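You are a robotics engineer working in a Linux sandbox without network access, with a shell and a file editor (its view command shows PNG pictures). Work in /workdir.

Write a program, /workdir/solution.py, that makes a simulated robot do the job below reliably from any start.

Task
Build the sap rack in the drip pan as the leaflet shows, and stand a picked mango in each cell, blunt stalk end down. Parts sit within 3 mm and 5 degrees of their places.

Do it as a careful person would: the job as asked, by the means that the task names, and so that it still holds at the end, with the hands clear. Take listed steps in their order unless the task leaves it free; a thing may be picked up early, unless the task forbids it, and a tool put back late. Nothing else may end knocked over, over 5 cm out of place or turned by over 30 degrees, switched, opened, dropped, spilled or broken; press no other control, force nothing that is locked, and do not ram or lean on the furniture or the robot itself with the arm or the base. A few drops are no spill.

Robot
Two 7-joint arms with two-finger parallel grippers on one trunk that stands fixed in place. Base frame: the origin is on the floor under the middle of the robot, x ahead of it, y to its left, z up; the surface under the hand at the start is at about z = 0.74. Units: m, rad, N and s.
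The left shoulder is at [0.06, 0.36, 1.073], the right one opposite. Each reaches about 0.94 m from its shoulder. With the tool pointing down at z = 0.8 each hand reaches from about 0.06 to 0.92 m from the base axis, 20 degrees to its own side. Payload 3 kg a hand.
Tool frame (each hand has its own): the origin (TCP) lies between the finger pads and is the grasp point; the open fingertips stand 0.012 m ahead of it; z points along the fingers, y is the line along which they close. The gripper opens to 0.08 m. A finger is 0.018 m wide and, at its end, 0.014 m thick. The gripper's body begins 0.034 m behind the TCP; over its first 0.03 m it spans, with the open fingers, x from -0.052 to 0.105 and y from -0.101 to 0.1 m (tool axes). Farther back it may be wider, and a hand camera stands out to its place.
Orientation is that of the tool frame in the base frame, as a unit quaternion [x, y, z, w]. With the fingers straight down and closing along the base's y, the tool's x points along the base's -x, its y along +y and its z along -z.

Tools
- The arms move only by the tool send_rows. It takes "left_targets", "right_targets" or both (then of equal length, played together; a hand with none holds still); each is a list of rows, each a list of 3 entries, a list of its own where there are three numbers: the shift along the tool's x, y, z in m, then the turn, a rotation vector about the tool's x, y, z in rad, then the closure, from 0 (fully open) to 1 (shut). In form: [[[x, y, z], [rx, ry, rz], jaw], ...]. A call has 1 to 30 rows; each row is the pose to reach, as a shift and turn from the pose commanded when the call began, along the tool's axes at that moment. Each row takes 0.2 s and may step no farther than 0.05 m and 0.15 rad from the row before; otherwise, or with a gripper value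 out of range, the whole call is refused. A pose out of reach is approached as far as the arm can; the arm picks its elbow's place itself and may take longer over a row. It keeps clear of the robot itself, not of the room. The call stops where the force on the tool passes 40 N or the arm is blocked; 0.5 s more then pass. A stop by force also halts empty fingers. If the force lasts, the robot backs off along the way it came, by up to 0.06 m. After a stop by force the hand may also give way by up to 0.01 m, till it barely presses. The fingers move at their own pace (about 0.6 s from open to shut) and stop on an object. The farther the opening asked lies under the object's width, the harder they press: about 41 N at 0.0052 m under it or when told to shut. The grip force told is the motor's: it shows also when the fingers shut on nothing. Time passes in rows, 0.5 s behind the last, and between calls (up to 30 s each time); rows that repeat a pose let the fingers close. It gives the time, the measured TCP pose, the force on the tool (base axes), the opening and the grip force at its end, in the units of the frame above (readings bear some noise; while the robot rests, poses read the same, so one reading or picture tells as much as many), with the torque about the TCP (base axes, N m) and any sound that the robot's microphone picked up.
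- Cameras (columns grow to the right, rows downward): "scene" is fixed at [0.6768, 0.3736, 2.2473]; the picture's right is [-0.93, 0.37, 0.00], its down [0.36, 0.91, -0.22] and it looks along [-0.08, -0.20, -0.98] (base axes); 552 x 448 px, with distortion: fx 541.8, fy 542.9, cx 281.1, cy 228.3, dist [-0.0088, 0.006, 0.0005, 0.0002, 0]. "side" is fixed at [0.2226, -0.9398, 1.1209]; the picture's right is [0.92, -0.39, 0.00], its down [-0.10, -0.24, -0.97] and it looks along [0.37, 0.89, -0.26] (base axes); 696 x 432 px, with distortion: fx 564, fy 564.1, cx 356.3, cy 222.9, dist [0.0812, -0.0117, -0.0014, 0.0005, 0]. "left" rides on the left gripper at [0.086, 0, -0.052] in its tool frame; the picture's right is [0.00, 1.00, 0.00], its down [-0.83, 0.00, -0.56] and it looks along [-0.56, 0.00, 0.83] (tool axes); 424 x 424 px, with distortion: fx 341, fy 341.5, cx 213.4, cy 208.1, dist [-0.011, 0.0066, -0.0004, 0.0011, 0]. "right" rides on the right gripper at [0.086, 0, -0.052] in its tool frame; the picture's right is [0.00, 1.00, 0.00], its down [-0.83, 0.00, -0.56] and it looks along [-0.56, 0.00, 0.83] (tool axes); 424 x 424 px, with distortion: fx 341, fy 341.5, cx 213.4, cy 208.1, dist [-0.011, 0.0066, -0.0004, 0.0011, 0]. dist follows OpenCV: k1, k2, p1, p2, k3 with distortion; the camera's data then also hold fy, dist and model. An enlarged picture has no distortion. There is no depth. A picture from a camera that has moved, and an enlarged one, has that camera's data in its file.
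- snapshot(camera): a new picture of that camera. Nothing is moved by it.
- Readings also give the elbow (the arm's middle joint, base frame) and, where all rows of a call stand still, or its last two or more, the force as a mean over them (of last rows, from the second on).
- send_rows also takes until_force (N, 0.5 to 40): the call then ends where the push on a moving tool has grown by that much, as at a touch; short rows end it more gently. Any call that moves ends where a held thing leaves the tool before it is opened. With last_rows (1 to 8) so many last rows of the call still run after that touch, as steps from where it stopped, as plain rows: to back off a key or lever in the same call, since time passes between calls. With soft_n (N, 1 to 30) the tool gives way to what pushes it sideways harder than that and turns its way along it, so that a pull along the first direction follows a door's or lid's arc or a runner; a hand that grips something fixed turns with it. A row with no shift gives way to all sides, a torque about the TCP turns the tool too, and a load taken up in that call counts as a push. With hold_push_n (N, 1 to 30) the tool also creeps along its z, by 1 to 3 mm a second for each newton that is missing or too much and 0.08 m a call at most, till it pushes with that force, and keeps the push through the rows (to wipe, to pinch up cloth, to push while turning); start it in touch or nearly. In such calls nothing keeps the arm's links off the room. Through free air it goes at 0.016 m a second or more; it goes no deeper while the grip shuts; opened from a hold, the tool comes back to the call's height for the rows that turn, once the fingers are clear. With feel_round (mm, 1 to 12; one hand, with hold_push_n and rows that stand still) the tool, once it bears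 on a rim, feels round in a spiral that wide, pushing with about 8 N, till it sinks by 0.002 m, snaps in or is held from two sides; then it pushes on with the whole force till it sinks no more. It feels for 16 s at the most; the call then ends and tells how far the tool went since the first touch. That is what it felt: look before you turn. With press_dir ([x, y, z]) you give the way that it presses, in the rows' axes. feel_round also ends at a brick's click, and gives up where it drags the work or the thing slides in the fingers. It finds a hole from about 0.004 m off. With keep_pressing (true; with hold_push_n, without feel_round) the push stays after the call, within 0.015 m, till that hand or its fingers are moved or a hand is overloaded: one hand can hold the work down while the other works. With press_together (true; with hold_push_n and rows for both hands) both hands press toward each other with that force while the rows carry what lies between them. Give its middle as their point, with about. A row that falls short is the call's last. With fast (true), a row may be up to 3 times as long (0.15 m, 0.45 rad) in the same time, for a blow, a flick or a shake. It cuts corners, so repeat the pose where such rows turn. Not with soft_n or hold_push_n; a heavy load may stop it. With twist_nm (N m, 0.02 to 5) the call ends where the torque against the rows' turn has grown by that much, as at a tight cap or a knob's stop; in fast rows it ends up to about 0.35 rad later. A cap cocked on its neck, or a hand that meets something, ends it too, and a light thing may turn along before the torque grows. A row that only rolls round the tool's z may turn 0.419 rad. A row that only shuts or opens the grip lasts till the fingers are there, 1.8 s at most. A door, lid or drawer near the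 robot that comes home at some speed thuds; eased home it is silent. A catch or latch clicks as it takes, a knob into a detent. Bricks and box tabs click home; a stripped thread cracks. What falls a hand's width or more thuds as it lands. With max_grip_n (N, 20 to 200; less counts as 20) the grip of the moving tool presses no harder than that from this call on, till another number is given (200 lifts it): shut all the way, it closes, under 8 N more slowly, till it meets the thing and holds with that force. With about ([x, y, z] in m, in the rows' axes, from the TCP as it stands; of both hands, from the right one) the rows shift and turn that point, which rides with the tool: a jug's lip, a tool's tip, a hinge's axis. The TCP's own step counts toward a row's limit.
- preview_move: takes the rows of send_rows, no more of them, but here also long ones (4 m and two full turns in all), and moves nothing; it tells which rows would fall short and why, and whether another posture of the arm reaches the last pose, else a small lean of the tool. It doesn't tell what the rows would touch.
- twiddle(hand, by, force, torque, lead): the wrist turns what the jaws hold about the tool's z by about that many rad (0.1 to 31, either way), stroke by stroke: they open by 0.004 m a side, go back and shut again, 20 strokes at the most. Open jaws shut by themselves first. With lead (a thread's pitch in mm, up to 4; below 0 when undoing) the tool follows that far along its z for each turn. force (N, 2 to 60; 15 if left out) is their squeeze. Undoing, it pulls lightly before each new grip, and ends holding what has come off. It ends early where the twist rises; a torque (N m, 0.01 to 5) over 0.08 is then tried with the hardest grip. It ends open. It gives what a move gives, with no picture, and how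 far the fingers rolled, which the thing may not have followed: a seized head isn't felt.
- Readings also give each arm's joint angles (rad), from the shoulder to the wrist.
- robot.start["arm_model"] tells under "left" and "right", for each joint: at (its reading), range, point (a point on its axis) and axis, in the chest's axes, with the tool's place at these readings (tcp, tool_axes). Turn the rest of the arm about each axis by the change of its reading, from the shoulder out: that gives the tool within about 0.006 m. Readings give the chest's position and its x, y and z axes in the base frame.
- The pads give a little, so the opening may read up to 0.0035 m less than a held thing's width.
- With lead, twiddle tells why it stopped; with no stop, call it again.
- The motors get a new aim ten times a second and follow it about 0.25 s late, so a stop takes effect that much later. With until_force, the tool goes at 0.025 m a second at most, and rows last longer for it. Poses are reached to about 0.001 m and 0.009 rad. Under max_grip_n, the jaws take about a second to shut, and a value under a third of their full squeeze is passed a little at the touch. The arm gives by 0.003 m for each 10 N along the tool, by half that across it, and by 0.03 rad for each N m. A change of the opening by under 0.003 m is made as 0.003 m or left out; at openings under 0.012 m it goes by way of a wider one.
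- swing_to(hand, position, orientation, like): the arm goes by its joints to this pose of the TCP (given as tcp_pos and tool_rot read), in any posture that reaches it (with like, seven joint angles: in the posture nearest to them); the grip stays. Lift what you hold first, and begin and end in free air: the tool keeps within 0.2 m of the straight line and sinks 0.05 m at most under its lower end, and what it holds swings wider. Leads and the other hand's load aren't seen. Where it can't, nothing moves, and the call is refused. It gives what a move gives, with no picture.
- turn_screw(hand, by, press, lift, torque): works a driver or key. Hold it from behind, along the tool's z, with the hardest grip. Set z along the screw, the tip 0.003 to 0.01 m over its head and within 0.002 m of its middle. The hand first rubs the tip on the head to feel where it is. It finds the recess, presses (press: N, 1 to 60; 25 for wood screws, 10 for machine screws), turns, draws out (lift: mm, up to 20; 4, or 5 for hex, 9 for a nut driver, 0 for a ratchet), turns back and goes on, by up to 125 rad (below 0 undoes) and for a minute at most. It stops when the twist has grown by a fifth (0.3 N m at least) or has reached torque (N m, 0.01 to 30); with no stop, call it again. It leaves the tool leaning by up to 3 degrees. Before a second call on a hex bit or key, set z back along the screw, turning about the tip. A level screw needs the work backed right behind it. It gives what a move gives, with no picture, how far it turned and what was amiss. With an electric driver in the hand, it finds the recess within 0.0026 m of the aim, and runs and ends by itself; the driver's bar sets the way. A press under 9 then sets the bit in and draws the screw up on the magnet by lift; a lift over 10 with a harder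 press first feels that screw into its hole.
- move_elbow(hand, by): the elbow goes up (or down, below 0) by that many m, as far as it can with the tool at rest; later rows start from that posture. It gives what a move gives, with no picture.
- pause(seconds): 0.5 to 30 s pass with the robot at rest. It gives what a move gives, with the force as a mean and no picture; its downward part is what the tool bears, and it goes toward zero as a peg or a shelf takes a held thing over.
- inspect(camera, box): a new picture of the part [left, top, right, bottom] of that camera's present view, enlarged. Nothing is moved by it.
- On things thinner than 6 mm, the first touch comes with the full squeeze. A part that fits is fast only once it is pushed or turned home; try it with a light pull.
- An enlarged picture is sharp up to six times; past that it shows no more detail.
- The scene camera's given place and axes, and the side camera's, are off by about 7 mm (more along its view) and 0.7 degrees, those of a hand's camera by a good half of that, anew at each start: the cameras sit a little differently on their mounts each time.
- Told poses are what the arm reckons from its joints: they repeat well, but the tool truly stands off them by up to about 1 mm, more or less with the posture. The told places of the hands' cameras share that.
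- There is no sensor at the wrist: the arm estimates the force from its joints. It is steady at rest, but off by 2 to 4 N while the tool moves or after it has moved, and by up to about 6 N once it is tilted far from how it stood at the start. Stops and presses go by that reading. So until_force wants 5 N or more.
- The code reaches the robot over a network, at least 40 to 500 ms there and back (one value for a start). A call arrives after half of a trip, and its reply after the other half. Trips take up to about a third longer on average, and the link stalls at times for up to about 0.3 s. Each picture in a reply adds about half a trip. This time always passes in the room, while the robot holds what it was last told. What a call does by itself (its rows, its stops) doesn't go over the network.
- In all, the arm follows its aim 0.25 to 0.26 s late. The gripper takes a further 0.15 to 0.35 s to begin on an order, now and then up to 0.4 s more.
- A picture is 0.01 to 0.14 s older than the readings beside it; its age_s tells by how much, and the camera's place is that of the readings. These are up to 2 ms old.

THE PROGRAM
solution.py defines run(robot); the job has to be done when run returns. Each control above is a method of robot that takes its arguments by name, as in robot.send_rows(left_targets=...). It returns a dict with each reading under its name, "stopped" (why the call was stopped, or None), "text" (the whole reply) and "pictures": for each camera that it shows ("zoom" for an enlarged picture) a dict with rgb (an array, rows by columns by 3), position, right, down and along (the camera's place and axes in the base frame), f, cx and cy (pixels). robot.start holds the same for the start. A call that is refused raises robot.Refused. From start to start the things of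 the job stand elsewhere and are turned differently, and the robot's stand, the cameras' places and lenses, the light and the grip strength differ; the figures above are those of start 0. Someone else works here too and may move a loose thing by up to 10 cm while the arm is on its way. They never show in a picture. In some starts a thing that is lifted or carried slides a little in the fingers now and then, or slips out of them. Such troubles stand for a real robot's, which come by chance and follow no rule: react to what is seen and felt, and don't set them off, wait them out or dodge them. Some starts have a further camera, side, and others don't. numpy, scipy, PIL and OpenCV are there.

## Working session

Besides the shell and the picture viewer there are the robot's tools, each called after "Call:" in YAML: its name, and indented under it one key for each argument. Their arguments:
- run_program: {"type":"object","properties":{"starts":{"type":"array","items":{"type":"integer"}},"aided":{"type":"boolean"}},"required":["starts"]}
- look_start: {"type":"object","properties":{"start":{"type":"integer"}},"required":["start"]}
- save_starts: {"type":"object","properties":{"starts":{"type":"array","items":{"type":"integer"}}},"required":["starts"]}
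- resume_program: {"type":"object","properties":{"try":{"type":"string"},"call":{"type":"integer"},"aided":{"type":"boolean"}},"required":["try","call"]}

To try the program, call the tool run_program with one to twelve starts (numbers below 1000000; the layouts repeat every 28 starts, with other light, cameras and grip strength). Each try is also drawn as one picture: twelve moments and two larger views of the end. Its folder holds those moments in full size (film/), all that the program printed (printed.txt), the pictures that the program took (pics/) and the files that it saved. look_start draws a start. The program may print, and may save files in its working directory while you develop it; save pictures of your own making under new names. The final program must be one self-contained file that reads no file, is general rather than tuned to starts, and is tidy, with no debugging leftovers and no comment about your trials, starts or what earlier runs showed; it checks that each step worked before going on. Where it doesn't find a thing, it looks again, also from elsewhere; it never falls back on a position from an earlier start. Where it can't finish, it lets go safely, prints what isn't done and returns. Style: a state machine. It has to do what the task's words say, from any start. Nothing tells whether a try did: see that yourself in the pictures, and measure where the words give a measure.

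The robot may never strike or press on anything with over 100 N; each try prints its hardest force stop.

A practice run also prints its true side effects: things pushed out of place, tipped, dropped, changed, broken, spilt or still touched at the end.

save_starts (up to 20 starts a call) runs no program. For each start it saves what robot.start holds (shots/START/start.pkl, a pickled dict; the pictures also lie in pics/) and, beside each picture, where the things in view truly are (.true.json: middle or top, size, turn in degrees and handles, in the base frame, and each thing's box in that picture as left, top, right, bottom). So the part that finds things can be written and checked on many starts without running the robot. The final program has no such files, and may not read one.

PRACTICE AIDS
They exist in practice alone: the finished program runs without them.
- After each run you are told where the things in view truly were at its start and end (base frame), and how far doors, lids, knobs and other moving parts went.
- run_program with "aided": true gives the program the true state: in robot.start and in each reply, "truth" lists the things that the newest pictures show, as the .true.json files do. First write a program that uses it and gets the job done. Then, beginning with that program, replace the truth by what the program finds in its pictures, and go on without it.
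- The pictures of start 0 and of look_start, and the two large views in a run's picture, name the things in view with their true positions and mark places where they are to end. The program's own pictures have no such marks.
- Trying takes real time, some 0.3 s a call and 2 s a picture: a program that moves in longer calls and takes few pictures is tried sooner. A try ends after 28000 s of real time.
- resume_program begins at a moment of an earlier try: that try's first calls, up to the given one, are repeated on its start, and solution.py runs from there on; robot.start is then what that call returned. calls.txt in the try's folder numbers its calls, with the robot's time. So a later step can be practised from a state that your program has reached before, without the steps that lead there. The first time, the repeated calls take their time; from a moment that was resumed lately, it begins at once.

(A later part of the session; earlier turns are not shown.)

```bash
cd /workdir; cat src/e_room.py
```

```text
# ---------------------------------------------------------------- planning

HOVER = 0.13
AWKWARD = 7.0       # costs of plans
NO_WAY = 50.0


@dataclass
class Grip:
    """The tool's pose in a thing's frame, how wide the thing is there, and the fingers' play round it."""
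    frame: np.ndarray
    width: float
    play: float
    cost: float = 0.0
    askew: np.ndarray = None    # the pose in which the fingers come down, if closing them turns the thing

    def on(self, body):
        return body.pose @ (self.frame if self.askew is None else self.askew)


@dataclass
class Goal:
    """Where a thing is to go: a pose on a base (None: the table), and which seat of the rack that is."""
    base: Body
    frame: np.ndarray
    seat: int = None
    cost: float = 0.0

    @property
    def pose(self):
        return self.frame if self.base is None else self.base.pose @ self.frame

    @property
    def resting(self):
        """The thing's pose once it has been let go."""
        return self.pose if self.base else lying_mango(*self.frame[:2, 3], heading(self.frame), self.frame[2, 2] < 0)


@dataclass
class Plan:
    """An arm takes a thing by a grip and brings it to a goal."""
    arm: Arm
    body: Body
    grip: Grip
    goal: Goal
    over_thing: np.ndarray      # the postures above the two ends
    over_goal: np.ndarray
    cost: float


def across_mango(x, lean, flip, under, yaw, roll):
    """The tool's pose with the fingers on both sides of a mango, and the mango's width between them."""
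    frame = (shift(x * MM) @ turn(z=5 * DEG) @ turn(x=under) @ turn(z=yaw * DEG) @ turn(x=roll * DEG)
             @ shift(z=0.3 * abs(roll) * MM) @ turn(y=-lean * DEG) @ POINT_DOWN @ turn(z=flip))
    skin = apply(inverse(frame), MANGO.pieces[0][0].points)
    between = skin[(abs(skin[:, ::2] - (0, MM)) < (9 * MM, 8 * MM)).all(axis=1), 1]
    return frame @ shift(y=(between.min() + between.max()) / 2), np.ptp(between)


def mango_grip(x, lean, flip, under, yaw=0, roll=0):
    """Fingers that come down askew turn a mango half way into line. Taken near its tip, it swings or slides."""
    frame, width = across_mango(x, lean, flip, under, yaw / 2, roll)
    askew, breadth = across_mango(x, lean, flip, under, yaw, roll)
    return Grip(frame, width, breadth - width + 12 * MM, (x / 15) ** 4 / 2 + (yaw / 14) ** 2 + abs(roll) / 6, askew)


@cache
def grips(kind, slanted=False):
    """The ways to hold a sort of thing. Slanted grips only serve to move it aside."""
    halves = (0, np.pi)
    if kind is ROD:     # the higher grips are for one that lies on the table
        return [Grip(turn(y=lean * DEG) @ shift(z=height) @ POINT_DOWN @ turn(z=flip), kind.thickness, 10 * MM,
                     abs(lean) / 8 + (height - kind.grip_height) / MM)
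                for lean, height, flip in product(span(24, 12), (kind.grip_height, 6.6 * MM), halves)]
    if kind is not MANGO:
        stances = [(0, 0), (0, 12), (0, 24)]
        if slanted:
            stances += [(x, lean) for x in (20, 44) for lean in (12, 24, 36, 48, 60)]
        return [Grip(shift(side * x * MM, 0, kind.grip_height) @ turn(y=side * lean * DEG) @ POINT_DOWN
                     @ turn(z=flip), kind.thickness, 10 * MM, min(lean / 8, 2 + lean / 24))
                for (x, lean), side, flip in product(stances, (-1, 1), halves) if lean or side > 0]
    if slanted:
        ways = [mango_grip(*way) for way in product(
            (0, -16, -26), (-20, 0, 20, 38, 48), halves, halves, span(33, 11), (0, -10, 10, -18, 18))]
        return [way for way in ways if way.width + way.play < Arm.WIDE + 2 * MM]
    stances = ((48, np.pi), (38, np.pi), (26, np.pi), (10, np.pi), (20, 0), (5, 0))
    return [replace(mango_grip(x, lean, flip, under), cost=cost)
            for (x, cost), (lean, flip), under in product(((-15, 0), (-19, 1.5)), stances, halves)]


class Room:
    """The things on the table, and the ways of the arms among them."""

    def __init__(self, arms, bodies=()):
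        self.arms, self.bodies = arms, list(bodies)

    def all(self, kind):
        return [body for body in self.bodies if body.kind is kind]

    @property
    def pan(self):
        return self.all(PAN)[0]

    def add(self, body):
        self.bodies.append(body)
        if body.base:
            body.base.riders.append(body)

    def forget(self, body):
        body.rebase(None)
        self.bodies.remove(body)

    def missing(self, kind):
        return len(self.all(kind)) < len(kind.seats)

    def loose(self, kind):
        return [body for body in self.all(kind) if body.seat is None]

    def free_seats(self, kind):
        taken = [body.seat for body in self.all(kind)]
        return [seat for seat in range(len(kind.seats)) if seat not in taken]

    def steps_left(self):
        return [kind for kind in LEAFLET_ORDER if self.free_seats(kind)]

    def locked(self, kind):
        """Whether parts of a later step are in, so that those of this kind can no longer be moved."""
        return any(body.seat is not None for later in LEAFLET_ORDER[LEAFLET_ORDER.index(kind) + 1:-1]
                   for body in self.all(later))

    def seat_goals(self, kind, seats):
        """The ways round that a thing can sit. A mango set across the one diagonal of its cell slumps."""
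        return [Goal(self.pan, spun(kind.seats[seat], angle * DEG), seat, 5 * ramp(abs(angle % 180 - 135), 48, 10))
                for seat in seats for angle in range(0, 360, 15 if kind is MANGO else 180)]

    def empty_slots(self, kind):
        """The stores and the frames in them that could take a part of this kind."""
        return [(store, frame) for store in self.bodies if kind in dict(STORES.get(store.kind, ()))
                for meant, frame in STORES[store.kind] if (meant is ROD) == (kind is ROD)
                and all(abs(frame[1, 3] - other.frame[1, 3]) > PITCH / 2 for other in store.riders)]

    def slabs(self, without=None, on=None):
        """The bulk of what is on the table, or of an arm's load."""
        bodies = on.riders if on else [body for body in self.bodies if body.base not in self.arms]
        return [(body.pose @ frame, half, rounding) for body in bodies if body is not without
                for frame, half, rounding in body.kind.slabs]

    def rate(self, arm, tools, openings, slabs):
        """The cost of coming straight down to each tool pose (inf: no way), and the posture above it."""
        tools, shut = np.array(tools), hand_balls(0, arm.side)
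        balls = shut + np.multiply.outer(openings, hand_balls(1, arm.side) - shut)
        centres = np.einsum("nij,nkj->nki", tools[:, :3, :3], balls[..., :3]) + tools[:, None, :3, 3]
        wrists = tools[:, :3, 3] - 0.21 * tools[:, :3, 2]
        usable = np.linalg.norm(wrists - arm.shoulder, axis=1) < 0.83
        room = np.full(len(tools), 0.02)
        for rise in (0, 0.012, 0.025, 0.04, 0.06):
            room[usable] = np.minimum(room[usable], distances(centres[usable] + rise * UP, shut[:, 3], slabs))
            usable &= room > 0.5 * MM
        costs, postures = np.full(len(tools), np.inf), np.zeros((len(tools), 7))
        if usable.any():
            low, low_cost = arm.chain.solve(tools[usable])
            high, high_cost = arm.chain.follow(shift(z=HOVER) @ tools[usable], low)
            apart = np.min([distances(*arm.links(low), slabs),
                            distances(*arm.balls(low, arm.WIDE), arm.other.parked, floor=0),
                            distances(*arm.balls(high, arm.WIDE), arm.other.parked)], axis=0)
            costs[usable] = (np.maximum(low_cost, high_cost) + arm.reluctance(high)
                             + 6 * ramp(room[usable], 6 * MM, 0) ** 2
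                             + np.where(apart > 0.01, 4 * ramp(apart, 0.05, 0.01), np.inf))
            postures[usable] = high
        return costs, postures

    def plan(self, body, goals):
        """The easiest way to bring the thing to one of the goals, or None."""
        if not goals:
            return None
        slabs, best = self.slabs(without=body), None
        held = isinstance(body.base, Arm)
        if held:
            ways = [Grip(inverse(body.frame), body.base.opening, 10 * MM)]
        else:
            ways = grips(body.kind, slanted=goals[0].seat is None)
        for arm in [body.base] if held else self.arms:
            costs, over_thing = np.zeros(1), [None]
            if not held:
                costs, over_thing = self.rate(arm, [way.on(body) for way in ways],
                                              [way.width + way.play for way in ways], slabs)
            costs += [way.cost for way in ways]
            pairs = [(i, goal) for i in np.argsort(costs)[:16] if np.isfinite(costs[i]) for goal in goals]
            if not pairs:
                continue
            totals, over_goal = self.rate(arm, [goal.pose @ ways[i].frame for i, goal in pairs],
                                          [ways[i].width + 7 * MM for i, _ in pairs], slabs)
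            totals += [costs[i] + goal.cost for i, goal in pairs]
            k = totals.argmin()
            if totals[k] < (best.cost if best else np.inf):
                i, goal = pairs[k]
                best = Plan(arm, body, ways[i], goal, over_thing[i], over_goal[k], totals[k])
        return best

    def foreseen(self, kind, filled=()):
        """The room once the steps before this kind's are done and these of its seats are filled."""
        later = Room(self.arms, [b for b in self.bodies if b.kind not in LEAFLET_ORDER or b.seat is not None])
        for earlier in LEAFLET_ORDER[:LEAFLET_ORDER.index(kind)]:
            later.bodies += [Body(earlier, earlier.seats[seat], self.pan) for seat in self.free_seats(earlier)]
        later.bodies += [Body(kind, kind.seats[seat], self.pan) for seat in filled]
        return later

    def cost_to_seat(self, body, seats, filled=()):
        plan = self.foreseen(body.kind, filled).plan(body, self.seat_goals(body.kind, seats))
        return plan.cost if plan else NO_WAY

    def next_move(self, kind):
        """Plan to fill the next seat from one end of the rack, with a thing that the later seats can spare."""
        loose, free = self.loose(kind), self.free_seats(kind)
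        first = ([body for body in loose if body.base in self.arms]
                 or [body for body in loose if body.base is self.pan] or loose)
        options = []
        for seats in [free, free[::-1]][:len(free)]:
            plans = [self.plan(body, self.seat_goals(kind, seats[:1])) if body in first else None for body in loose]
            costs = [[plan.cost if plan else NO_WAY * (1 if body in first else 10)
                      for body, plan in zip(loose, plans)]]
            costs += [[min(self.cost_to_seat(body, [seats[i]], seats[:i]), 2 * AWKWARD) for body in loose]
                      for i in range(1, len(loose))]
            rows, columns = linear_sum_assignment(costs)
            options.append((np.array(costs)[rows, columns].sum(), loose[columns[0]], plans[columns[0]], seats[:1]))
        _, body, plan, seats = min(options, key=lambda option: option[0])
        if plan is None:
            return next(filter(None, (self.detour(other, seats) for other in [body] + first)), None)
        return plan.cost > AWKWARD and self.detour(body, seats, plan.cost) or plan

    def free_spots(self, body):
        """Places on the table with room for a thing; the best come first."""
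        back = self.all(LEAFLET)[0].pose[0, 3]
        spots = grid(back - np.arange(0.16, 0.5, 0.08), self.pan.pose[1, 3] + span(0.48, 0.08), [TABLE + 0.05])
        room = distances(spots[:, None], 0, self.slabs(without=body), floor=0)
        merit = np.minimum(room, 0.14) - 0.1 * np.linalg.norm(spots - body.pose[:3, 3], axis=1)
        return spots[[i for i in np.argsort(-merit) if room[i] > 0.09][:15], :2]

    def spare_places(self, body):
        """The empty slots of its store or, for a mango, free spots on the table."""
        if body.kind is not MANGO:
            return [Goal(store, spun(frame, angle)) for store, frame in self.empty_slots(body.kind)
                    for angle in (0, np.pi)]
        attitude = turn(x=np.pi * (body.pose[2, 2] < 0))
        if body.base in self.arms:      # the hand stays upright, however the mango has turned in it
            tool = inverse(body.frame)
            lean = np.clip(np.arcsin(tool[0, 2]), -20 * DEG, 20 * DEG)
            attitude = shift(tool[0, 3]) @ turn(y=-lean) @ POINT_DOWN @ turn(z=np.pi * (tool[0, 0] > 0)) @ body.frame
        return [Goal(None, lying_mango(x, y, np.arctan2(y - arm.shoulder[1], x), False) @ attitude)
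                for x, y in self.free_spots(body) for arm in self.arms]

    def detour(self, body, seats, least=NO_WAY):
        """Plan to put a thing down at a place from where it gets to one of the seats at less than this cost."""
        best = None
        for goal in self.spare_places(body):
            plan = self.plan(body, [goal])
            onward = plan and self.cost_to_seat(Body(body.kind, goal.resting), seats)
            if plan and plan.cost + onward < least:
                best, least = plan, plan.cost + onward
                if onward < AWKWARD / 2:
                    break
        return best

    def route(self, arm, posture):
        """The postures by which the arm gets to this one, over whatever stands in the way."""
        slabs, load, chain = self.slabs() + self.slabs(on=arm.other), arm.load(), arm.chain

        def room(start, end):
            return distances(*arm.balls(np.linspace(start, end, 40), arm.opening, load), slabs).min()

        ends = np.array([arm.joints, posture])
        least = min(0.034, *(room(end, end) for end in ends)) - 4 * MM
        for wanted, (rise, back) in product((0.06, least) if load else (least,),
                                            ((0, 0), (0.06, 0), (0.12, 0.04), (0.2, 0.1), (0.3, 0.2))):
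            up, over = ends if not rise else np.clip(
                chain.follow(shift(-back, 0, rise) @ chain.forward(ends)[0], ends)[0],
                chain.low + 0.15, chain.high - 0.15)
            legs = [(a, b, needed) for a, b, needed in ((ends[0], up, least), (up, over, wanted), (over, posture, least))
                    if abs(b - a).max() > 0.02]
            if all(room(a, b) > needed for a, b, needed in legs):
                return [stop for a, b, _ in legs for stop in np.linspace(a, b, int(abs(b - a).max() / 1.5) + 2)[1:]]
        raise NoWay(f"the {arm.name} arm has no clear way")

    def travel(self, arm, posture):
        try:
            for stop in self.route(arm, posture):
                arm.swing(stop)
        except Setback:
            arm.grudges.append((posture, 2 * AWKWARD))
            raise

    def visit(self, arm, tools, costs=0.0, obstacles=()):
        """Take the arm to the easiest of the tool poses. Gives whether any could be reached."""
        postures, strain = arm.chain.solve(np.array(tools))
        balls = arm.balls(postures, arm.opening, arm.load())
        room = np.minimum(distances(*balls, self.slabs() + self.slabs(on=arm.other)),
                          distances(*balls, arm.other.bulk(arm.other.joints) + list(obstacles)))
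        costs = (costs + strain + 0.2 * abs(postures - arm.joints).max(axis=1)
                 + np.where(room > 0.03, 2 * ramp(room, 0.08, 0.03), np.inf))
        for _ in range(3):
            best = (costs + arm.reluctance(postures)).argmin()
            if not np.isfinite(costs[best]):
                break
            try:
                self.travel(arm, postures[best])
                return True
            except NoWay:
                costs[best] = np.inf
        return False

    def watch(self, holder, point):
        """Bring the other camera to where it sees the holder's load from the side, down to this point."""
        arm, tools, costs = holder.other, [], []
        lowered = holder.chain.follow((shift(z=-HOVER) @ holder.pose)[None], holder.joints[None])[0][0]
        centres, radii = holder.links(np.array([holder.joints, lowered]))
        for bearing, dip, roll in product(range(0, 360, 15), (15, 30, 45), range(0, 360, 90)):
            camera = turn(z=bearing * DEG) @ turn(x=-(90 + dip) * DEG) @ turn(z=roll * DEG)
            squareness = abs(camera[:3, 2] @ holder.pose[:3, 1])
            tool = arm.aim(camera @ inverse(arm.mount), point + HOVER / 3 * UP, 0.38)
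            sight = np.linspace(point + HOVER / 2 * UP, (tool @ arm.mount)[:3, 3], 8)
            if squareness > 0.45 and (np.linalg.norm(sight[:, None, None] - centres, axis=-1) > radii + 0.04).all():
                tools.append(tool)
                costs.append(8 * (1 - squareness))
        arm.set_opening(arm.WIDE)
        return bool(tools) and self.visit(arm, tools, np.array(costs), holder.bulk(lowered))

    def overlook(self, arm, body, side=0):
        """Bring the camera over a long thing, or to one side of it, so that it lies across the picture."""
        tools, costs = [], []
        for roll, lean in product((-120, -90, -60, 60, 90, 120), (30, 20, 10) if side else (0,)):
            sway = -side * lean * DEG - np.sign(roll) * 28 * DEG * abs(side)
            rotation = turn(z=heading(body.pose)) @ turn(x=sway) @ turn(z=roll * DEG) @ POINT_DOWN
            tools.append(arm.aim(rotation, body.pose[:3, 3] + 0.06 * UP, 0.34 if side else 0.3))
            costs.append(-lean / 10)
        return self.visit(arm, tools, np.array(costs))

    def park(self, arm):
        if gap(arm.pose, arm.chain.forward(arm.rest[None])[0][0])[0] > 0.01:
            self.travel(arm, arm.rest)
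```

```bash
cd /workdir; sed -n 1,300p src/f_job.py
```

```text
# ---------------------------------------------------------------- the job

SURE, UNSURE, FAINT = 0.45, 0.3, 0.15       # shares of a thing's outline that a fit has confirmed
TOUCH = 8                                   # N
IN_STORE = leeway(2, 0.5, 0.3, 1.5, 0.3, 0.5)
IN_RACK = leeway(2, 2, 3, 2, 2, 2)
IN_SLOTS = leeway(0.01, 0.3, 3, 0.01, 2, 0.1)
LYING = leeway(10, 10, 0.5, 0.2, 0.5, 8)
ANYHOW = leeway(5, 5, 5, 10, 10, 10)
UNMOVED = leeway(1.5, 1.5, 0.4, 0.1, 0.1, 0.4)
IN_HAND = {MANGO: leeway(3, 1, 3, 3, 5, 3), ROD: leeway(2, 0.15, 1, 0.01, 2, 0.2)}
FLAT_IN_HAND = leeway(2, 0.15, 2, 0.3, 2, 0.2)


def seat_of(body):
    """The number of the seat that a thing in the pan's frame sits well in, or None."""
    for seat, frame in enumerate(body.kind.seats):
        middle = body.kind.corners.mean(axis=0)
        off = apply(body.frame, middle) - apply(frame, middle)
        along, across = (body.frame[:3, :2] * frame[:3, :2]).sum(axis=0)
        if body.kind is MANGO:
            sits = abs(off[:2]).max() < 18 * MM and abs(off[2]) < 12 * MM and along > np.cos(28 * DEG)
        elif body.kind is ROD:
            sits = np.linalg.norm(off) < 4.5 * MM and abs(along) > np.cos(1.4 * DEG)
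        else:
            sits = np.linalg.norm(off) < 3 * MM and min(abs(along), abs(across)) > np.cos(4.5 * DEG)
        if sits:
            return seat
    return None


class State(Enum):
    SURVEY = auto()
    CALIBRATE = auto()
    TAKE_STOCK = auto()
    CHOOSE = auto()
    APPROACH = auto()
    GRASP = auto()
    CARRY = auto()
    INSERT = auto()
    LAY_DOWN = auto()
    RELEASE = auto()
    CHECK = auto()
    INSPECT = auto()
    RECOVER = auto()
    FINISH = auto()
    DONE = auto()


class Job:
    """The state machine. Each state is the method of its name and gives the next state."""
    MOST_SETBACKS, MOST_PLANS = 12, 50

    def __init__(self, robot):
        self.arms = Link(robot).arms
        self.room = Room(self.arms)
        self.plan = self.backdrop = None
        self.views = []
        self.doubtful = []      # loose things that the rack may wall in
        self.amiss = []         # parts that sit badly under others
        self.calibrated = self.watching = False
        self.setbacks = self.plans = self.failed_inserts = 0

    def run(self):
        state = State.SURVEY
        while state is not State.DONE:
            try:
                state = getattr(self, state.name.lower())()
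            except Setback as setback:
                print(f"{state.name.lower()}: {setback}")
                self.setbacks += 1
                state = State.RECOVER if self.setbacks <= self.MOST_SETBACKS else State.FINISH

    @property
    def pan(self):
        return self.room.pan

    @property
    def free_arms(self):
        return [arm for arm in self.arms if not arm.riders]

    def take_turn(self, arm):
        """Get the other arm out of this one's way."""
        self.room.park(arm.other)

    # ------------------------------------------------------------ finding things

    def survey(self):
        """Look the table over from above, from other places after each setback, and find what stands on it."""
        self.views = []
        wander = 0.04 * np.sin(self.setbacks * np.array([2.0, 1.3, 0]))
        spots = [(0.45, 0.36), (0.72, 0.36), (0.72, 0.1), (0.45, 0.1)]
        if len(self.free_arms) == 1:
            spots += [(0.45, -0.16), (0.72, -0.16)]
        for arm in self.free_arms[::-1]:
            self.take_turn(arm)
            arm.set_opening(arm.WIDE if self.calibrated else arm.HALF_OPEN)
            tools = [arm.aim(turn(y=12 * DEG) @ POINT_DOWN, wander + (x, arm.side * y, TABLE), 0.56) for x, y in spots]
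            views = [arm.look() for tool in tools if self.room.visit(arm, [tool])]
            if not views:
                raise Setback(f"the {arm.name} camera can't be brought over the table")
            if not self.calibrated:
                arm.cast = colour_cast([view.picture for view in views])
                for view in views:
                    view.classify()
                find_mount(views)
            self.views += views
        if self.calibrated:
            return State.TAKE_STOCK
        self.room.bodies, table = [], TableMap(self.views)
        for kind in FIXTURES:
            self.find_fixture(kind, table)
        return State.CALIBRATE

    def best_views(self, body):
        def off_centre(view):
            return np.linalg.norm(view.project(body.corners)[0] - view.centre + (0, 40), axis=1).max()

        return sorted(self.views, key=off_centre)[:2]

    def lock_on(self, body, views):
        """Fit a thing that is roughly placed on the table. Its parallel edges can be mistaken for each other."""
        search(body, nearby(body, 15 * MM, 6 * DEG, 3 * MM), views, self.room.bodies)
        starts = [body.frame @ shift(x * MM) for x in ((0, -6, 6) if body.kind is PAN else (0,))]
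        return best_fit(body, ON_TABLE, starts, views, self.room.bodies)

    def find_fixture(self, kind, table):
        body = Body(kind, np.eye(4))
        body.riders = [Body(part, frame, body) for part, frame in STORES.get(kind, ())]
        yaws = np.arange(*{PAN: (0, 180), LEAFLET: (-120, -60)}.get(kind, (0, 360)), 3) * DEG
        results = []
        for x, y, yaw in table.find(*FOOTPRINTS[kind], 3, yaws, apart=0.02):
            body.frame = level(x, y, TABLE, yaw)
            results.append((self.lock_on(body, self.best_views(body)), body.frame))
        share, body.frame = max(results, key=lambda result: result[0], default=(0, body.frame))
        if share < UNSURE:
            raise Setback(f"the {kind.name} was not found")
        self.room.bodies += [body] + body.riders

    def calibrate(self):
        """Find how each camera sits on its hand, from all round the parts that wait near it."""
        stores = self.room.all(STAND) + self.room.all(REST)
        for arm in self.arms:
            self.take_turn(arm)
            store = max(stores, key=lambda body: arm.side * body.pose[1, 3])
            views = []
            for roll in (-70, 0, 70):
                tools = [arm.aim(turn(z=(roll + extra) * DEG) @ turn(y=12 * DEG) @ POINT_DOWN,
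                                 store.pose[:3, 3] + 0.04 * UP, 0.3) for extra in (0, -0.4 * roll)]
                if any(self.room.visit(arm, [tool]) for tool in tools):
                    views.append(arm.look())
            if not views:
                raise Setback(f"the {arm.name} camera can't be brought over the {store.kind.name}")
            for reaches in (COARSE, ROUGH, ROUGH, ROUGH):
                search(store, nearby(store, 8 * MM, 2 * DEG, 2 * MM), views, self.room.bodies)
                if fit({store: ON_TABLE}, views, self.room.bodies, reaches, calibrate=True)[store] > 0.7:
                    break
            views += [view for view in self.views if view.arm is arm]
            shares = fit({store: ON_TABLE, self.pan: ON_TABLE}, views, self.room.bodies, calibrate=True)
            if shares[store] < SURE:
                raise Setback(f"the {arm.name} camera could not be calibrated")
        self.calibrated = True
        return State.TAKE_STOCK

    def take_stock(self):
        """Find everything in the survey's views: where it was before or, failing that, where it can have got to."""
        room, table = self.room, TableMap(self.views)
        for kind in FIXTURES:
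            self.follow_fixture(*room.all(kind))
        rack_views = self.rack_views()
        self.examine_rack(rack_views)
        for body in [body for kind in LEAFLET_ORDER for body in room.loose(kind)]:
            if body.base is None or body.base not in self.arms + [self.pan] and not self.shows_in_slot(body):
                room.forget(body)
        for kind in LEAFLET_ORDER[:-1]:
            for store, frame in room.empty_slots(kind):
                body = Body(kind, frame, store)
                if room.missing(kind) and self.shows_in_slot(body):
                    room.add(body)
        self.find_rods(table)
        self.find_mangoes(table, (0,))
        self.find_in_rack(rack_views)
        self.find_mangoes(table, (0.09, 0.06, 0.03))
        self.doubtful = [body for kind in LEAFLET_ORDER for body in room.loose(kind)]
        return State.CHOOSE

    def follow_fixture(self, body):
        """Find a thing again that may have been pushed aside. An empty store can't be told from the table."""
        if not body.pieces():
            return
        before = body.frame
        results = [(self.lock_on(body, self.best_views(body)), body.frame)]
        if results[0][0] < SURE:
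            body.frame = before
            search(body, nearby(body, 0.13, 45 * DEG, 8 * MM), self.best_views(body), self.room.bodies)
            results.append((self.lock_on(body, self.best_views(body)), body.frame))
        share, body.frame = max(results, key=lambda result: result[0])
        if share < UNSURE:
            body.frame = before
            if body.kind not in STORES:
                raise Setback(f"the {body.kind.name} was not found")

    def shows_in_slot(self, body):
        """Whether the part is seen in its slot of a store, where it may have slid along."""
        views = self.best_views(body)
        return trace(body, IN_STORE, slid(body, body.pose, 45 * MM, 0, 0), views, self.room.bodies) > UNSURE

    def unclaimed(self, places, height):
        """Those places on the table's map that no known thing takes up."""
        return ((x, y, yaw) for x, y, yaw in places
                if distances(np.array([[x, y, TABLE + height]]), 0, self.room.slabs(), floor=0) > 0.01)

    def find_rods(self, table):
        """Find rods that have rolled off onto the table."""
        places = table.find(*FOOTPRINTS[ROD], 8, np.arange(0, 180, 2) * DEG) if self.room.missing(ROD) else []
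        for x, y, yaw in self.unclaimed(places, 7 * MM):
            body = Body(ROD, level(x, y, TABLE + 7 * MM, yaw))
            if self.room.missing(ROD) and self.lock_on(body, self.best_views(body)) > SURE:
                self.room.add(body)

    def find_in_rack(self, views):
        """Find what has fallen into a seat of the step at hand."""
        room = self.room
        for kind in room.steps_left()[:1]:
            for seat in room.free_seats(kind):
                body = Body(kind, kind.seats[seat], self.pan)
                if kind is MANGO and room.missing(kind):
                    best_fit(body, ANYHOW, [goal.frame for goal in room.seat_goals(kind, [seat])[::2]],
                             views, room.bodies)
                if room.missing(kind) and self.review(body, views) > SURE:
                    room.add(body)

    def find_mangoes(self, table, rises):
        """Find the mangoes that lie on the table or, having fallen on something, so far above it."""
        footprint, height = FOOTPRINTS[MANGO]
        for rise in rises:
            for x, y, yaw in self.unclaimed(table.find(footprint, height + rise, 12, np.arange(0, 180, 10) * DEG),
                                            height + rise):
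                if not self.room.missing(MANGO):
                    return
                body = Body(MANGO, shift(z=rise) @ lying_mango(x, y, yaw, False))
                if self.identify(body, self.best_views(body), tilted=rise > 0) > SURE:
                    self.room.add(body)

    def identify(self, mango, views, tilted=False):
        """Find which way round a mango lies, near where it is thought to be. Gives the share."""
        scene, start, starts = self.room.bodies, mango.frame, []
        for end, flipped in product((0, np.pi), (False, True)):
            mango.frame = lying_mango(*start[:2, 3], heading(start) + end, flipped)
            frames, shifts, blur = nearby(mango, 24 * MM, 20 * DEG, 4 * MM)
            if tilted:
                frames = [pose(frame[:3, :3], start[:3, 3]) @ turn(y=pitch)
                          for frame in frames[::2] for pitch in span(75 * DEG, 15 * DEG)]
                shifts = grid(*[span(18 * MM, 6 * MM)] * 3)
            search(mango, (frames, shifts, blur), views, scene)
            starts.append(mango.frame)
        return best_fit(mango, ANYHOW if tilted else LYING, starts, views, scene)

    def rack_views(self):
        """Close views of the pan, by the hand that is free and nearest, from over each of its long sides."""
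        arm = max(self.free_arms, key=lambda arm: arm.side * self.pan.pose[1, 3])
        self.take_turn(arm)
        arm.set_opening(arm.WIDE)
        views = [arm.look() for side in (-1, 1) if self.room.overlook(arm, self.pan, side)]
        if not views:
            raise Setback("no camera can be brought over the rack")
        return views

    def examine_rack(self, views):
        """Measure the pan and what is in it, but for the rods that were seen to go in: they hardly show."""
        room, self.amiss = self.room, []
        if self.lock_on(self.pan, views) < SURE:
            raise Setback("the drip pan is not where it was")
        for body in [body for body in self.pan.riders if body.kind is not ROD or body.seat is None]:
            seat, frame = body.seat, body.frame
            gone = self.review(body, views) < (UNSURE if seat is None else FAINT)
            if seat is not None and room.locked(body.kind):
                if gone or body.seat is None:
                    self.amiss.append(body)
                body.seat, body.frame = seat, frame
            elif gone:
                room.forget(body)

    def review(self, body, views):
        """Measure a thing in the rack, and give the share. Only a clear sight changes what is thought of it."""
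        before = body.frame
        if body.kind is MANGO:
            freedom, places = ANYHOW, leaning(body)
        elif body.kind is ROD:
            freedom, places = IN_SLOTS, slid(body, body.pose, 0, 35 * MM, 13 * DEG)
        else:
            freedom, places = IN_RACK, slid(body, body.pose, 15 * MM, 20 * MM, 9 * DEG)
        share = trace(body, freedom, places, views, self.room.bodies)
        if share > SURE:
            body.seat = seat_of(body)
        else:
            body.frame = before
        if body.seat is not None and body.kind is not MANGO:
            body.frame = body.kind.seats[body.seat]
        return share
```

```bash
cd /workdir; sed -n 301,600p src/f_job.py; cat dev/debug.py
```

```text
    def confirm(self, body, freedom, views):
        """Fit a thing to new pictures; it has to be about where it was thought to be."""
        before = body.frame
        if fit({body: freedom}, views, self.room.bodies)[body] < (UNSURE + SURE) / 2:
            body.frame = before
            raise Setback(f"the {body.kind.name} is not where it was")
        for view in views:
            view.told = view.tool

    # ------------------------------------------------------------ planning

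    def choose(self):
        """Plan the next step of the leaflet; but first move aside what the rack would wall in."""
        room, self.plan = self.room, None
        self.plans += 1
        kinds = room.steps_left()
        if not kinds:
            return State.INSPECT
        if self.plans > self.MOST_PLANS:
            return State.FINISH
        for body in [body for arm in self.arms for body in arm.riders]:
            if body.kind is kinds[0] and self.failed_inserts < 2:
                self.plan = room.next_move(body.kind)
            self.plan = (self.plan or room.detour(body, room.free_seats(body.kind))
                         or room.plan(body, room.spare_places(body)))
            if not self.plan:
                raise Setback(f"there is no way to put the {body.kind.name} down")
            return State.CARRY
        if not room.loose(kinds[0]):
            raise Setback(f"one {kinds[0].name} is missing")
        self.doubtful = [body for body in self.doubtful if body.kind in kinds[1:]
                         and room.cost_to_seat(body, room.free_seats(body.kind)) > 2 * AWKWARD]
        detours = (room.detour(body, room.free_seats(body.kind)) for body in self.doubtful)
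        self.plan = next(filter(None, detours), None) or room.next_move(kinds[0])
        if not self.plan:
            raise Setback(f"there is no way to bring the next {kinds[0].name} to the rack")
        return State.APPROACH

    # ------------------------------------------------------------ taking a thing

    def approach(self):
        """Come down over the thing, measuring it on the way. If it lies otherwise than planned, plan anew."""
        arm, body, grip = self.plan.arm, self.plan.body, self.plan.grip
        planned = body.pose
        self.take_turn(arm)
        arm.set_opening(grip.width + grip.play)
        self.room.travel(arm, self.plan.over_thing)
        for height in (HOVER, 0.05):
            arm.glide(shift(z=height) @ grip.on(body))
            self.measure_target(body, [arm.look((body.base or body).corners)])
            distance, angle = gap(planned, body.pose)
            if distance > 10 * MM or angle > 10 * DEG or not arm.reaches(grip.on(body)):
                arm.glide(shift(z=HOVER - height) @ arm.pose)
                return State.CHOOSE
        return State.GRASP

    def measure_target(self, body, views):
        scene = self.room.bodies
        if body.base:
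            self.confirm(body.base, ON_TABLE, views)
        if body.base and body.base is not self.pan:
            fit({body: IN_STORE}, views, scene, FINE)
        elif body.base and body.kind is ROD:
            return      # from above, it shows no more than the slots tell
        elif body.base or body.pose[2, 3] > TABLE + 0.03:
            self.confirm(body, ANYHOW if body.kind is MANGO else IN_RACK, views)
        else:
            if body.kind is MANGO and fit({body: LYING}, views, scene)[body] < 0.7:
                self.identify(body, views)
            self.confirm(body, LYING, views)

    def grasp(self):
        """Close the fingers on the thing and lift it straight out."""
        arm, body, grip = self.plan.arm, self.plan.body, self.plan.grip
        tool = grip.on(body)
        arm.settle(shift(z=0.04) @ tool)
        arm.glide(tool, 5 * MM, until_force=TOUCH)
        arm.settle(tool)
        if body.kind is MANGO:
            arm.close_gently(grip.width)
        else:
            arm.set_opening(0, max_grip_n=45)
        if not arm.holds(body.kind):
            raise Setback(f"the fingers missed the {body.kind.name}")
        body.rebase(arm)
        body.frame, self.failed_inserts = inverse(grip.frame), 0
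        arm.glide(shift(z=0.025) @ tool, 5 * MM, until_force=2 * TOUCH)
        arm.glide(shift(z=HOVER) @ tool)
        return State.CARRY

    # ------------------------------------------------------------ placing it

    def tool_at_goal(self, height=0.0):
        return shift(z=height) @ self.plan.goal.pose @ inverse(self.plan.body.frame)

    def look_at_load(self):
        """Pictures of the thing in the hand and of its goal, from that hand and from the watching one."""
        arm, body, goal = self.plan.arm, self.plan.body, self.plan.goal
        views = [arm.look()]
        if self.watching:
            views.append(arm.other.look(np.r_[body.corners, apply(goal.pose, body.kind.corners)], 0.04))
        return views

    def telling(self, views):
        """A rod mirrors what is round it: its outline shows only in how it changes the watcher's picture."""
        if self.plan.body.kind is not ROD:
            return views
        return [view.changes(self.backdrop) for view in views if view.arm is not self.plan.arm]

    def keep_hold(self):
        arm, body = self.plan.arm, self.plan.body
        if not arm.holds(body.kind):
            raise Setback(f"the {body.kind.name} has slipped out of the fingers")
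        if body.kind is MANGO:
            arm.tighten()

    def measure_load(self):
        """Find how the thing lies in the fingers, and where its goal is."""
        arm, body, goal = self.plan.arm, self.plan.body, self.plan.goal
        self.keep_hold()
        views = self.look_at_load()
        if goal.base.pieces() and (self.watching or body.kind is not MANGO):
            self.confirm(goal.base, UNMOVED, views)
        views = self.telling(views)
        load = Body(GRIPPED_MANGO if body.kind is MANGO else body.kind, body.frame, arm)
        scene = [other for other in self.room.bodies if other is not body]
        places = slid(load, arm.pose, 20 * MM, 15 * MM, (81 if body.kind is MANGO else 45) * DEG)
        if views and trace(load, IN_HAND.get(body.kind, FLAT_IN_HAND), places, views, scene) > UNSURE:
            body.frame = load.frame

    def carry(self):
        """Bring the thing over its goal. If it has shifted in the fingers, plan anew."""
        arm, body, goal = self.plan.arm, self.plan.body, self.plan.goal
        self.keep_hold()
        self.take_turn(arm)
        self.room.travel(arm, self.plan.over_goal)
        arm.glide(self.tool_at_goal(HOVER))
        if goal.base is None:
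            return State.LAY_DOWN
        self.watching = self.room.watch(arm, apply(goal.pose, body.kind.corners).mean(axis=0))
        if body.kind is ROD:
            self.backdrop = self.look_at_load()[-1]
            return State.INSERT
        self.measure_load()
        distance, angle = gap(inverse(body.frame), self.plan.grip.frame)
        return State.CHOOSE if distance > 5 * MM or angle > 5 * DEG else State.INSERT

    def insert(self):
        """Lower the thing into its place; where it lands on an edge, try again a little aside."""
        arm, body, goal = self.plan.arm, self.plan.body, self.plan.goal
        entry = body.kind.entry
        self.failed_inserts += 1
        for aside in (0, 1, -1, 2, -2):
            arm.glide(self.tool_at_goal(entry + 8 * MM))
            self.measure_load()
            place = goal.pose @ shift(aside * MM * (body.kind is not MANGO))
            arm.settle(shift(z=entry + 4 * MM) @ place @ inverse(body.frame))
            way = [place @ step for step in body.kind.way_in if goal.base is self.pan]
            if all(map(self.lower, way + [shift(z=-0.7 * MM) @ place])):
                return State.RELEASE
            arm.glide(shift(z=0.01) @ arm.pose, 5 * MM)
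        raise Setback(f"the {body.kind.name} does not go into its place")

    def lower(self, place):
        """Lead the load to this pose till it meets something. Gives whether it got down far enough."""
        arm, body = self.plan.arm, self.plan.body
        arm.line(place @ inverse(body.frame), 2.5 * MM, until_force=TOUCH)
        return body.pose[2, 3] - place[2, 3] < (7 if body.kind is MANGO else 2.7) * MM

    def lay_down(self):
        """Lower a mango onto the table. If it hangs tilted, the table turns it back between the fingers."""
        arm, tool = self.plan.arm, self.tool_at_goal()
        self.keep_hold()
        arm.line(shift(z=-2 * MM) @ tool, 5 * MM, until_force=TOUCH)
        if gap(arm.pose, tool)[0] > 16 * MM:
            raise Setback("the mango does not come to lie on the table")
        return State.RELEASE

    def release(self):
        """Open the fingers and draw them straight up."""
        arm, body, goal = self.plan.arm, self.plan.body, self.plan.goal
        body.rebase(goal.base)
        body.seat = goal.seat
        self.doubtful = [other for other in self.doubtful if other is not body]
        if goal.seat is None or body.kind is not MANGO:
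            body.pose = goal.resting
        arm.set_opening(arm.opening + 0.01)
        arm.glide(shift(z=0.04) @ arm.pose, 5 * MM, until_force=TOUCH)
        arm.glide(shift(z=HOVER - 0.04) @ arm.pose)
        return State.CHECK if goal.base is self.pan else State.CHOOSE

    def check(self):
        """See that the thing sits in its seat. If it sits badly, it counts as loose and is taken again."""
        arm, body = self.plan.arm, self.plan.body
        views = self.look_at_load()
        self.take_turn(arm)
        if self.room.overlook(arm, self.pan):
            views.insert(0, arm.look())
        self.confirm(self.pan, UNMOVED, views)
        views = self.telling(views)
        if views and self.review(body, views) < UNSURE:
            body.seat = None
            raise Setback(f"the {body.kind.name} is not seen in its place")
        return State.CHOOSE

    # ------------------------------------------------------------ trouble and the end

    def inspect(self):
        """See that all still sits as it should."""
        self.examine_rack(self.rack_views())
        if any(self.room.missing(kind) for kind in LEAFLET_ORDER):
            raise Setback("something has left the rack")
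        return State.CHOOSE if self.room.steps_left() else State.FINISH

    def recover(self):
        """Back away from the trouble, so as to look at everything anew."""
        if self.plan:
            self.plan.arm.grudges += [(posture, 2) for posture in (self.plan.over_thing, self.plan.over_goal)
                                      if posture is not None]
            self.plan = None
        for arm in self.arms:
            self.withdraw(arm)
        return State.SURVEY

    def withdraw(self, arm):
        """Forget a load that is gone, let go of anything else, and rise clear of the things."""
        for body in list(arm.riders):
            if not arm.holds(body.kind):
                self.room.forget(body)
        if not arm.riders and arm.squeeze > 1.5:
            arm.set_opening(arm.opening + 0.01)
        rise = TABLE + 0.24 - arm.pose[2, 3]
        if rise > 0.01:
            arm.line(shift(z=min(rise, HOVER)) @ arm.pose, 0.01, until_force=2 * TOUCH)

    def set_down(self, arm, body):
        """Let go of a load once it rests on something: in a spare place, or anywhere on the table."""
        room = self.room
        self.take_turn(arm)
        plan = room.plan(body, room.spare_places(body))
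        spare = [shift(z=HOVER) @ plan.goal.pose @ inverse(body.frame)] if plan else []
        anywhere = [pose(arm.pose[:3, :3], (x, y, TABLE + 2 * HOVER)) for x, y in room.free_spots(body)]
        any(room.visit(arm, tools) for tools in (spare, anywhere) if tools)
        drop = body.corners[:, 2].min() - TABLE + 0.02
        if not arm.line(shift(z=-drop) @ arm.pose, 5 * MM, until_force=TOUCH):
            raise Setback(f"there is nothing to set the {body.kind.name} down on")
        body.rebase(None)
        self.withdraw(arm)

    def finish(self):
        """Leave the hands empty and clear, and tell what is not done."""
        for arm in self.arms:
            with suppress(Setback):
                self.withdraw(arm)
                for body in list(arm.riders):
                    self.set_down(arm, body)
        for arm in self.arms:
            with suppress(Setback):
                self.room.park(arm)
        undone = [kind.name for kind in LEAFLET_ORDER for _ in self.room.free_seats(kind)]
        undone += [body.kind.name for body in self.amiss]
        print(f"Not seen in place: {', '.join(undone)}." if undone else "The rack is built and the mangoes stand in it.")
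        return State.DONE


def run(robot):
    Job(robot).run()


# ================================================================ debug hooks (never in the final build)
import pickle as _pickle, time as _time, os as _os, traceback as _tb
np.set_printoptions(precision=2, suppress=True, linewidth=200)
_D = dict(n=0, log=[], txt=[], calls=0, t0=_time.time(), truth={})
def _say(*a):
    _D['txt'].append(f"[{_D['calls']}] " + ' '.join(str(x) for x in a))
def _v(T):
    v = to_vector(T); return np.r_[v[:3] / MM, v[3:] / DEG]
def _overlay(view, bodies, scene):
    im = np.ascontiguousarray(view.picture['rgb'][..., ::-1]).copy()
    scene = list(scene) + [b for body in bodies for b in [body] + body.riders if b not in scene]
    sc = view.screens(scene)
    for body in bodies:
        for shape, local in body.pieces(without=bodies):
            fr = view.place_of(body) @ local
            e = view.edges(shape, fr, sc); m = view.match(shape, fr, sc, 0.6 * MM)
            if m is None: continue
            for p, o, g in zip(e[1], e[3], m.confirmed):
                im[int(round(p[1])), int(round(p[0]))] = ((0, 255, 0) if g else (0, 0, 255)) if o else (255, 255, 0)
    return im
_fit = fit
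def fit(free, views, scene, reaches=COARSE, calibrate=False):
    before = {b: b.frame for b in free}
    _ids = {id(b): i for i, b in enumerate(list(scene) + [b for b in free if b not in scene])}
    _D.setdefault('fits', {})[_D['n'] + 1] = dict(
        bodies=[(b.kind.name + ('*' if b.kind is GRIPPED_MANGO else ''), b.frame, getattr(b.base, 'name', None) or _ids.get(id(b.base)), b.seat) for b in list(scene) + [b for b in free if b not in scene]],
        free={_ids[id(b)]: l for b, l in free.items()}, views=[(v.call, v.told) for v in views], call=_D['calls'], reaches=reaches,
        arms={a.name: (a.mount, a.cast) for a in views[0].arm.link.arms})
    r = _fit(free, views, scene, reaches, calibrate)
    _D['n'] += 1
    for b in (free if _D.get('draw', True) or _D['job'].calibrated and len(_D['job'].room.all(PAN)) else ()):
        _say(f"fit{_D['n']} {b.kind.name} share {r[b]:.2f} moved", _v(inverse(before[b]) @ b.frame), 'at', b.pose[:3, 3] / MM, f"{heading(b.pose)/DEG:.1f}")
    if calibrate: _say('mount', views[0].arm.name, _v(inverse(Arm.MOUNT) @ views[0].arm.mount))
    if free and _D.get('draw', True):
        _os.makedirs('dbg', exist_ok=True)
        cv2.imwrite(f"dbg/{_D['n']:03d}.png", np.hstack([_overlay(v, list(free), scene) for v in (views[:1] + views[1:][-1:])]))
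    return r
_vinit = View.__init__
def _vi(self, picture, arm):
    self.call = _D['calls']; _vinit(self, picture, arm)
View.__init__ = _vi
_call = Link.call
def _logged(self, control, **k):
    _D['calls'] += 1
    try:
        r = _call(self, control, **k)
    except NoWay as e:
        _D['calls'] -= 1; _say('REFUSED', control, e); raise
    except Setback as e:
        _D['log'].append((control, k, self.readings)); _say('NOTE lost', control, *[(a.pose[:3, 3] / MM).round() for a in self.arms if a.riders], 'thud' if 'thud' in self.readings['text'] else ''); raise
    _D['log'].append((control, k, r))
    if r.get('stopped'): _say('stopped:', r['stopped'][:110])
    if 'sound' in r.get('text', '').lower() or 'heard' in r.get('text', '').lower(): _say('text:', r['text'][-200:])
    if control == 'send_rows':
        h = 'left' if 'left_targets' in k else 'right'
        if 'until_force' in k or k[h + '_targets'][-1][0] == [0, 0, 0]:
            _say(h, 'at', np.array(r[h + '_tcp_pos']) / MM, 'F', np.array(r[h + '_force']), 'w', r[h + '_gripper_width'], 'g', r[h + '_grip_force'])
    return r
Link.call = _logged
def _wrap(name):
    f = getattr(Job, name)
    def g(self):
        _say('==', name, f"cpu {_time.process_time():.0f}s real {_time.time()-_D['t0']:.0f}s")
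        _D['job'] = self
        _D['draw'] = name not in ('survey', 'take_stock')
        try: r = f(self)
        except Setback as e: _say('SETBACK', e); raise
        finally: open('debug.txt', 'w').write('\n'.join(_D['txt']) + '\n')
        if name == 'choose' and self.plan and r is not State.FINISH:
            p = self.plan; _say('plan', p.arm.name, p.body.kind.name, 'seat', p.goal.seat, f'cost {p.cost:.1f}', 'lean', round(np.degrees(np.arcsin(p.grip.frame[0, 2]))), 'x', round(p.grip.frame[0, 3] / MM), 'camx', round(p.grip.frame[0, 0], 1), 'az', round(np.degrees(np.arctan2(p.goal.frame[1, 1], p.goal.frame[0, 1]))), p.over_goal)
        if name == 'check':
            b = self.plan.body
            if b.kind is MANGO: _say('mango in pan', b.frame[:3, 3] / MM, 'axis', b.frame[:3, 0], f'lean {np.degrees(np.arccos(-b.frame[2, 0])):.0f}')
        if name in ('take_stock',):
            for b in self.room.bodies:
                _say('  ', b.kind.name, b.seat, b.pose[:3, 3] / MM, f"{heading(b.pose)/DEG:.1f}", f"up {b.pose[2,2]:.1f}")
        return r
    setattr(Job, name, g)
for _s in State:
    if _s is not State.DONE: _wrap(_s.name.lower())
_seat_of = seat_of
def seat_of(body):
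    r = _seat_of(body); m = body.kind.corners.mean(axis=0)
    f = min(body.kind.seats, key=lambda f: np.linalg.norm(apply(f, m) - apply(body.frame, m)))
    _say('SEAT' if r is not None else 'OFFSEAT', body.kind.name, r, (apply(body.frame, m) - apply(f, m)) / MM, np.degrees(np.arccos(np.minimum(1, abs((body.frame[:3, :2] * f[:3, :2]).sum(axis=0))))))
    return r
_watch = Room.watch
def _w(self, holder, point):
    r = _watch(self, holder, point)
    if not r: _say('NOWATCH')
    return r
Room.watch = _w
def run(robot):
    try: Job(robot).run()
    except Exception: _say(_tb.format_exc()); raise
    finally:
        if 'truth' in robot.start:
            _T = robot.snapshot(camera='scene')['truth']
            _p = [t for t in _T if t['name'] == 'drip pan']
            if _p:
                _P = inverse(level(*_p[0]['centre'][:2], TABLE, _p[0]['yaw'] * DEG))
                _say('TRUTH', '; '.join(f"{t['name'].split()[-1]} {np.round(apply(_P, t['centre']) / MM).astype(int)} y{(t['yaw'] - _p[0]['yaw'] + 180) % 360 - 180:.0f} t{t['tilt']} h{(t['foot_top_z'][1]-t['foot_top_z'][0])/MM:.0f}" for t in _T if t['name'].split()[-1] in ('plate', 'rod', 'rail', 'divider', 'mango')))
        open('debug.txt', 'w').write('\n'.join(_D['txt']) + '\n')
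        _pickle.dump((robot.start, _D['log']), open('log.pkl', 'wb'))
        _pickle.dump(_D.get('fits'), open('fits.pkl', 'wb'))
```

```bash
cd /workdir; cat dev/m21.py; python3 dev/m21.py | cut -c1-200; cat dev/xh.py; cat dev/x1.py | head -60; cat dev/ed.py; ls runs | tr '\n' ' '
```

```text
import glob,re,pickle
n=0
for d in sorted(glob.glob('runs/02[2-9]*')+glob.glob('runs/03*')):
    try: L=open(d+'/debug.txt').read().split('\n')
    except FileNotFoundError: continue
    n+=1; state=part=''
    for l in L:
        if '== ' in l: state=l.split()[2]
        m=re.search(r' plan \w+ (?:\w+ )?(\w+) seat',l)
        if m: part=m[1]
        if 'SETBACK' in l and 'slip' in l or 'NOTE lost' in l: print(d[5:],state,part,l[:90])
print(n)
022_start2 carry plate [78] SETBACK the end plate has slipped out of the fingers
024_start10 carry mango [495] NOTE lost swing_to [ 443.   36. 1110.] thud
024_start10 carry mango [595] NOTE lost swing_to [ 391.   80. 1110.] thud
024_start11 grasp divider [300] NOTE lost send_rows [470. -85. 868.] 
024_start16 grasp plate [85] NOTE lost send_rows [ 558. -349.  917.] 
024_start8 grasp rail [277] NOTE lost send_rows [708. 473. 807.] 
026_start16 carry divider [293] SETBACK the cell divider has slipped out of the fingers
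026_start16 recover divider [294] NOTE lost send_rows thud
026_start16 recover divider [294] SETBACK a thing has slipped out of the fingers
026_start16 insert mango [603] NOTE lost send_rows [563. -77. 881.] 
026_start16 insert mango [603] SETBACK a thing has slipped out of the fingers
027_start31 grasp rail [217] NOTE lost send_rows [575. 424. 801.] 
027_start31 grasp rail [217] SETBACK a thing has slipped out of the fingers
028_start34 grasp mango [61] NOTE lost send_rows 
028_start34 grasp mango [61] SETBACK a thing has slipped out of the fingers
029_start90 grasp plate [108] NOTE lost send_rows [ 663. -300.  940.] 
029_start90 grasp plate [108] SETBACK a thing has slipped out of the fingers
030_start118 grasp divider [362] NOTE lost send_rows [ 658. -131.  872.] 
030_start118 grasp divider [362] SETBACK a thing has slipped out of the fingers
030_start61 grasp plate [102] NOTE lost send_rows [ 443. -220.  859.] 
030_start61 grasp plate [102] SETBACK a thing has slipped out of the fingers
030_start66 grasp rail [240] NOTE lost send_rows [703. 355. 877.] 
030_start66 grasp rail [240] SETBACK a thing has slipped out of the fingers
030_start66 grasp divider [397] NOTE lost send_rows [ 524. -290.  897.] 
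030_start66 grasp divider [397] SETBACK a thing has slipped out of the fingers
57

class X:
    def __init__(s,robot,h): s.robot=robot; s.r=robot.start; s.h=h; s.c=0
    def rd(s,tag):
        r,h=s.r,s.h
        print(tag, 'w%.1f'%(r[h+'_gripper_width']*1e3), 'g%.1f'%r[h+'_grip_force'], (r['stopped'] or '')[31:45], end=' | ')
    def P(s): return pose(Rotation.from_quat(s.r[s.h+'_tool_rot']).as_matrix(), s.r[s.h+'_tcp_pos'])
    def rows(s,steps,**k):
        s.r=s.robot.send_rows(**{s.h+'_targets':[[list(map(float,a[:3])),list(map(float,a[3:])),s.c] for a in steps]},**k)
    def op(s,w,**k):
        s.c=1-w/80; s.rows(np.zeros((2,6)),**k); s.rd('ask%.1f'%w)
    def line(s,T,n,**k):
        v=to_vector(inverse(s.P())@T); s.rows([v*i/n for i in range(1,n+1)],**k)
    def pause(s,t): s.r=s.robot.pause(seconds=t); s.rd('pause')
    def pic(s): s.robot.inspect(camera=s.h,box=[0,0,424,424])

def LM(x,y,yaw): return level(x*MM,y*MM,TABLE+23.5*MM,yaw*DEG)@turn(y=-6.2*DEG)
M4=[LM(682.47,-317.45,-15.7),LM(667.55,-434.58,11.5),LM(712.15,-219.41,-8.4),LM(699.91,-97.16,-81.8)]
def GG(x=-22,y=0.4,bend=6,lean=10,z=0): return shift(x*MM,y*MM,z*MM)@turn(z=bend*DEG)@turn(y=-lean*DEG)@POINT_DOWN@turn(z=np.pi)
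def goto(x,T):
    x.line(shift(z=0.09)@x.P(),6); x.line(shift(z=0.09)@T,16); x.line(shift(z=0.02)@T,5); x.line(T,6); x.line(T,2); x.line(T,2)

def run(robot):
    np.set_printoptions(precision=2,suppress=True)
    robot.start['arm_model']=MODEL; robot.start['pictures']={'right':None,'left':None}
    link=Link(robot); arm=link.arms[0]; arm.closure=1-0.047/0.08
    q=np.array([1.23,0.28,-0.38,2.06,2.16,-0.26,-1.89]); q0=arm.joints; print(q0)
    def tr(tag,t,like):
        T=arm.chain.forward(t[None])[0][0]
        k=dict(like=list(map(float,like))) if like is not None else {}
        try:
            link.call('swing_to',hand='right',position=T[:3,3].tolist(),orientation=Rotation.from_matrix(T[:3,:3]).as_quat().tolist(),**k); print(tag,'ok',arm.joints,'%.1f'%link.readings['time']); return True
        except Setback as e: print(tag,'refused')
    for f in (0.25,0.5,0.7,0.85,1):
        t=q0+(q-q0)*f; tr(f,t,t)
    tr('cur',q,arm.joints); tr('none',q,None)
    way=to_vector(inverse(arm.pose)@arm.chain.forward(q[None])[0][0])
    print(robot.preview_move(right_targets=[[list(way[:3]*k/8),list(way[3:]*k/8),arm.closure] for k in range(1,9)])['text'][:300])
    tr('again',q,q)
def sub(path,*pairs):
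    path='/workdir/src/'+path
    s=open(path).read()
    for a,b in pairs:
        assert s.count(a)==1,(path,a,s.count(a))
        s=s.replace(a,b)
    open(path,'w').write(s)
def between(path,a,b,new):
    path='/workdir/src/'+path
    s=open(path).read(); i=s.index(a); j=s.index(b,i) if b else len(s)
    open(path,'w').write(s[:i]+new+s[j:])
002_start0 003_start0 004_start0 005_start0 005_start1 005_start2 005_start3 005_start4 006_start0 007_start0 008_start0 009_start0 010_start0 010_start14 010_start4 011_start0 012_start0 013_start0 014_start0 015_start4 016_start4 017_start4 018_start4 019_start4 020_start4 021_start4 022_start1 022_start2 022_start3 022_start5 023_start1 023_start3 023_start5 023_start7 024_start10 024_start11 024_start12 024_start13 024_start15 024_start16 024_start17 024_start18 024_start19 024_start6 024_start8 024_start9 025_start13 026_start10 026_start11 026_start13 026_start16 026_start2 026_start6 026_start8 027_start30 027_start31 027_start39 027_start44 027_start6 027_start8 028_start28 028_start29 028_start32 028_start33 028_start34 028_start35 028_start37 028_start40 028_start42 028_start43 028_start45 028_start46 029_start29 029_start34 029_start38 029_start47 029_start62 029_start90 030_start118 030_start47 030_start58 030_start61 030_start66 030_start71 
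```

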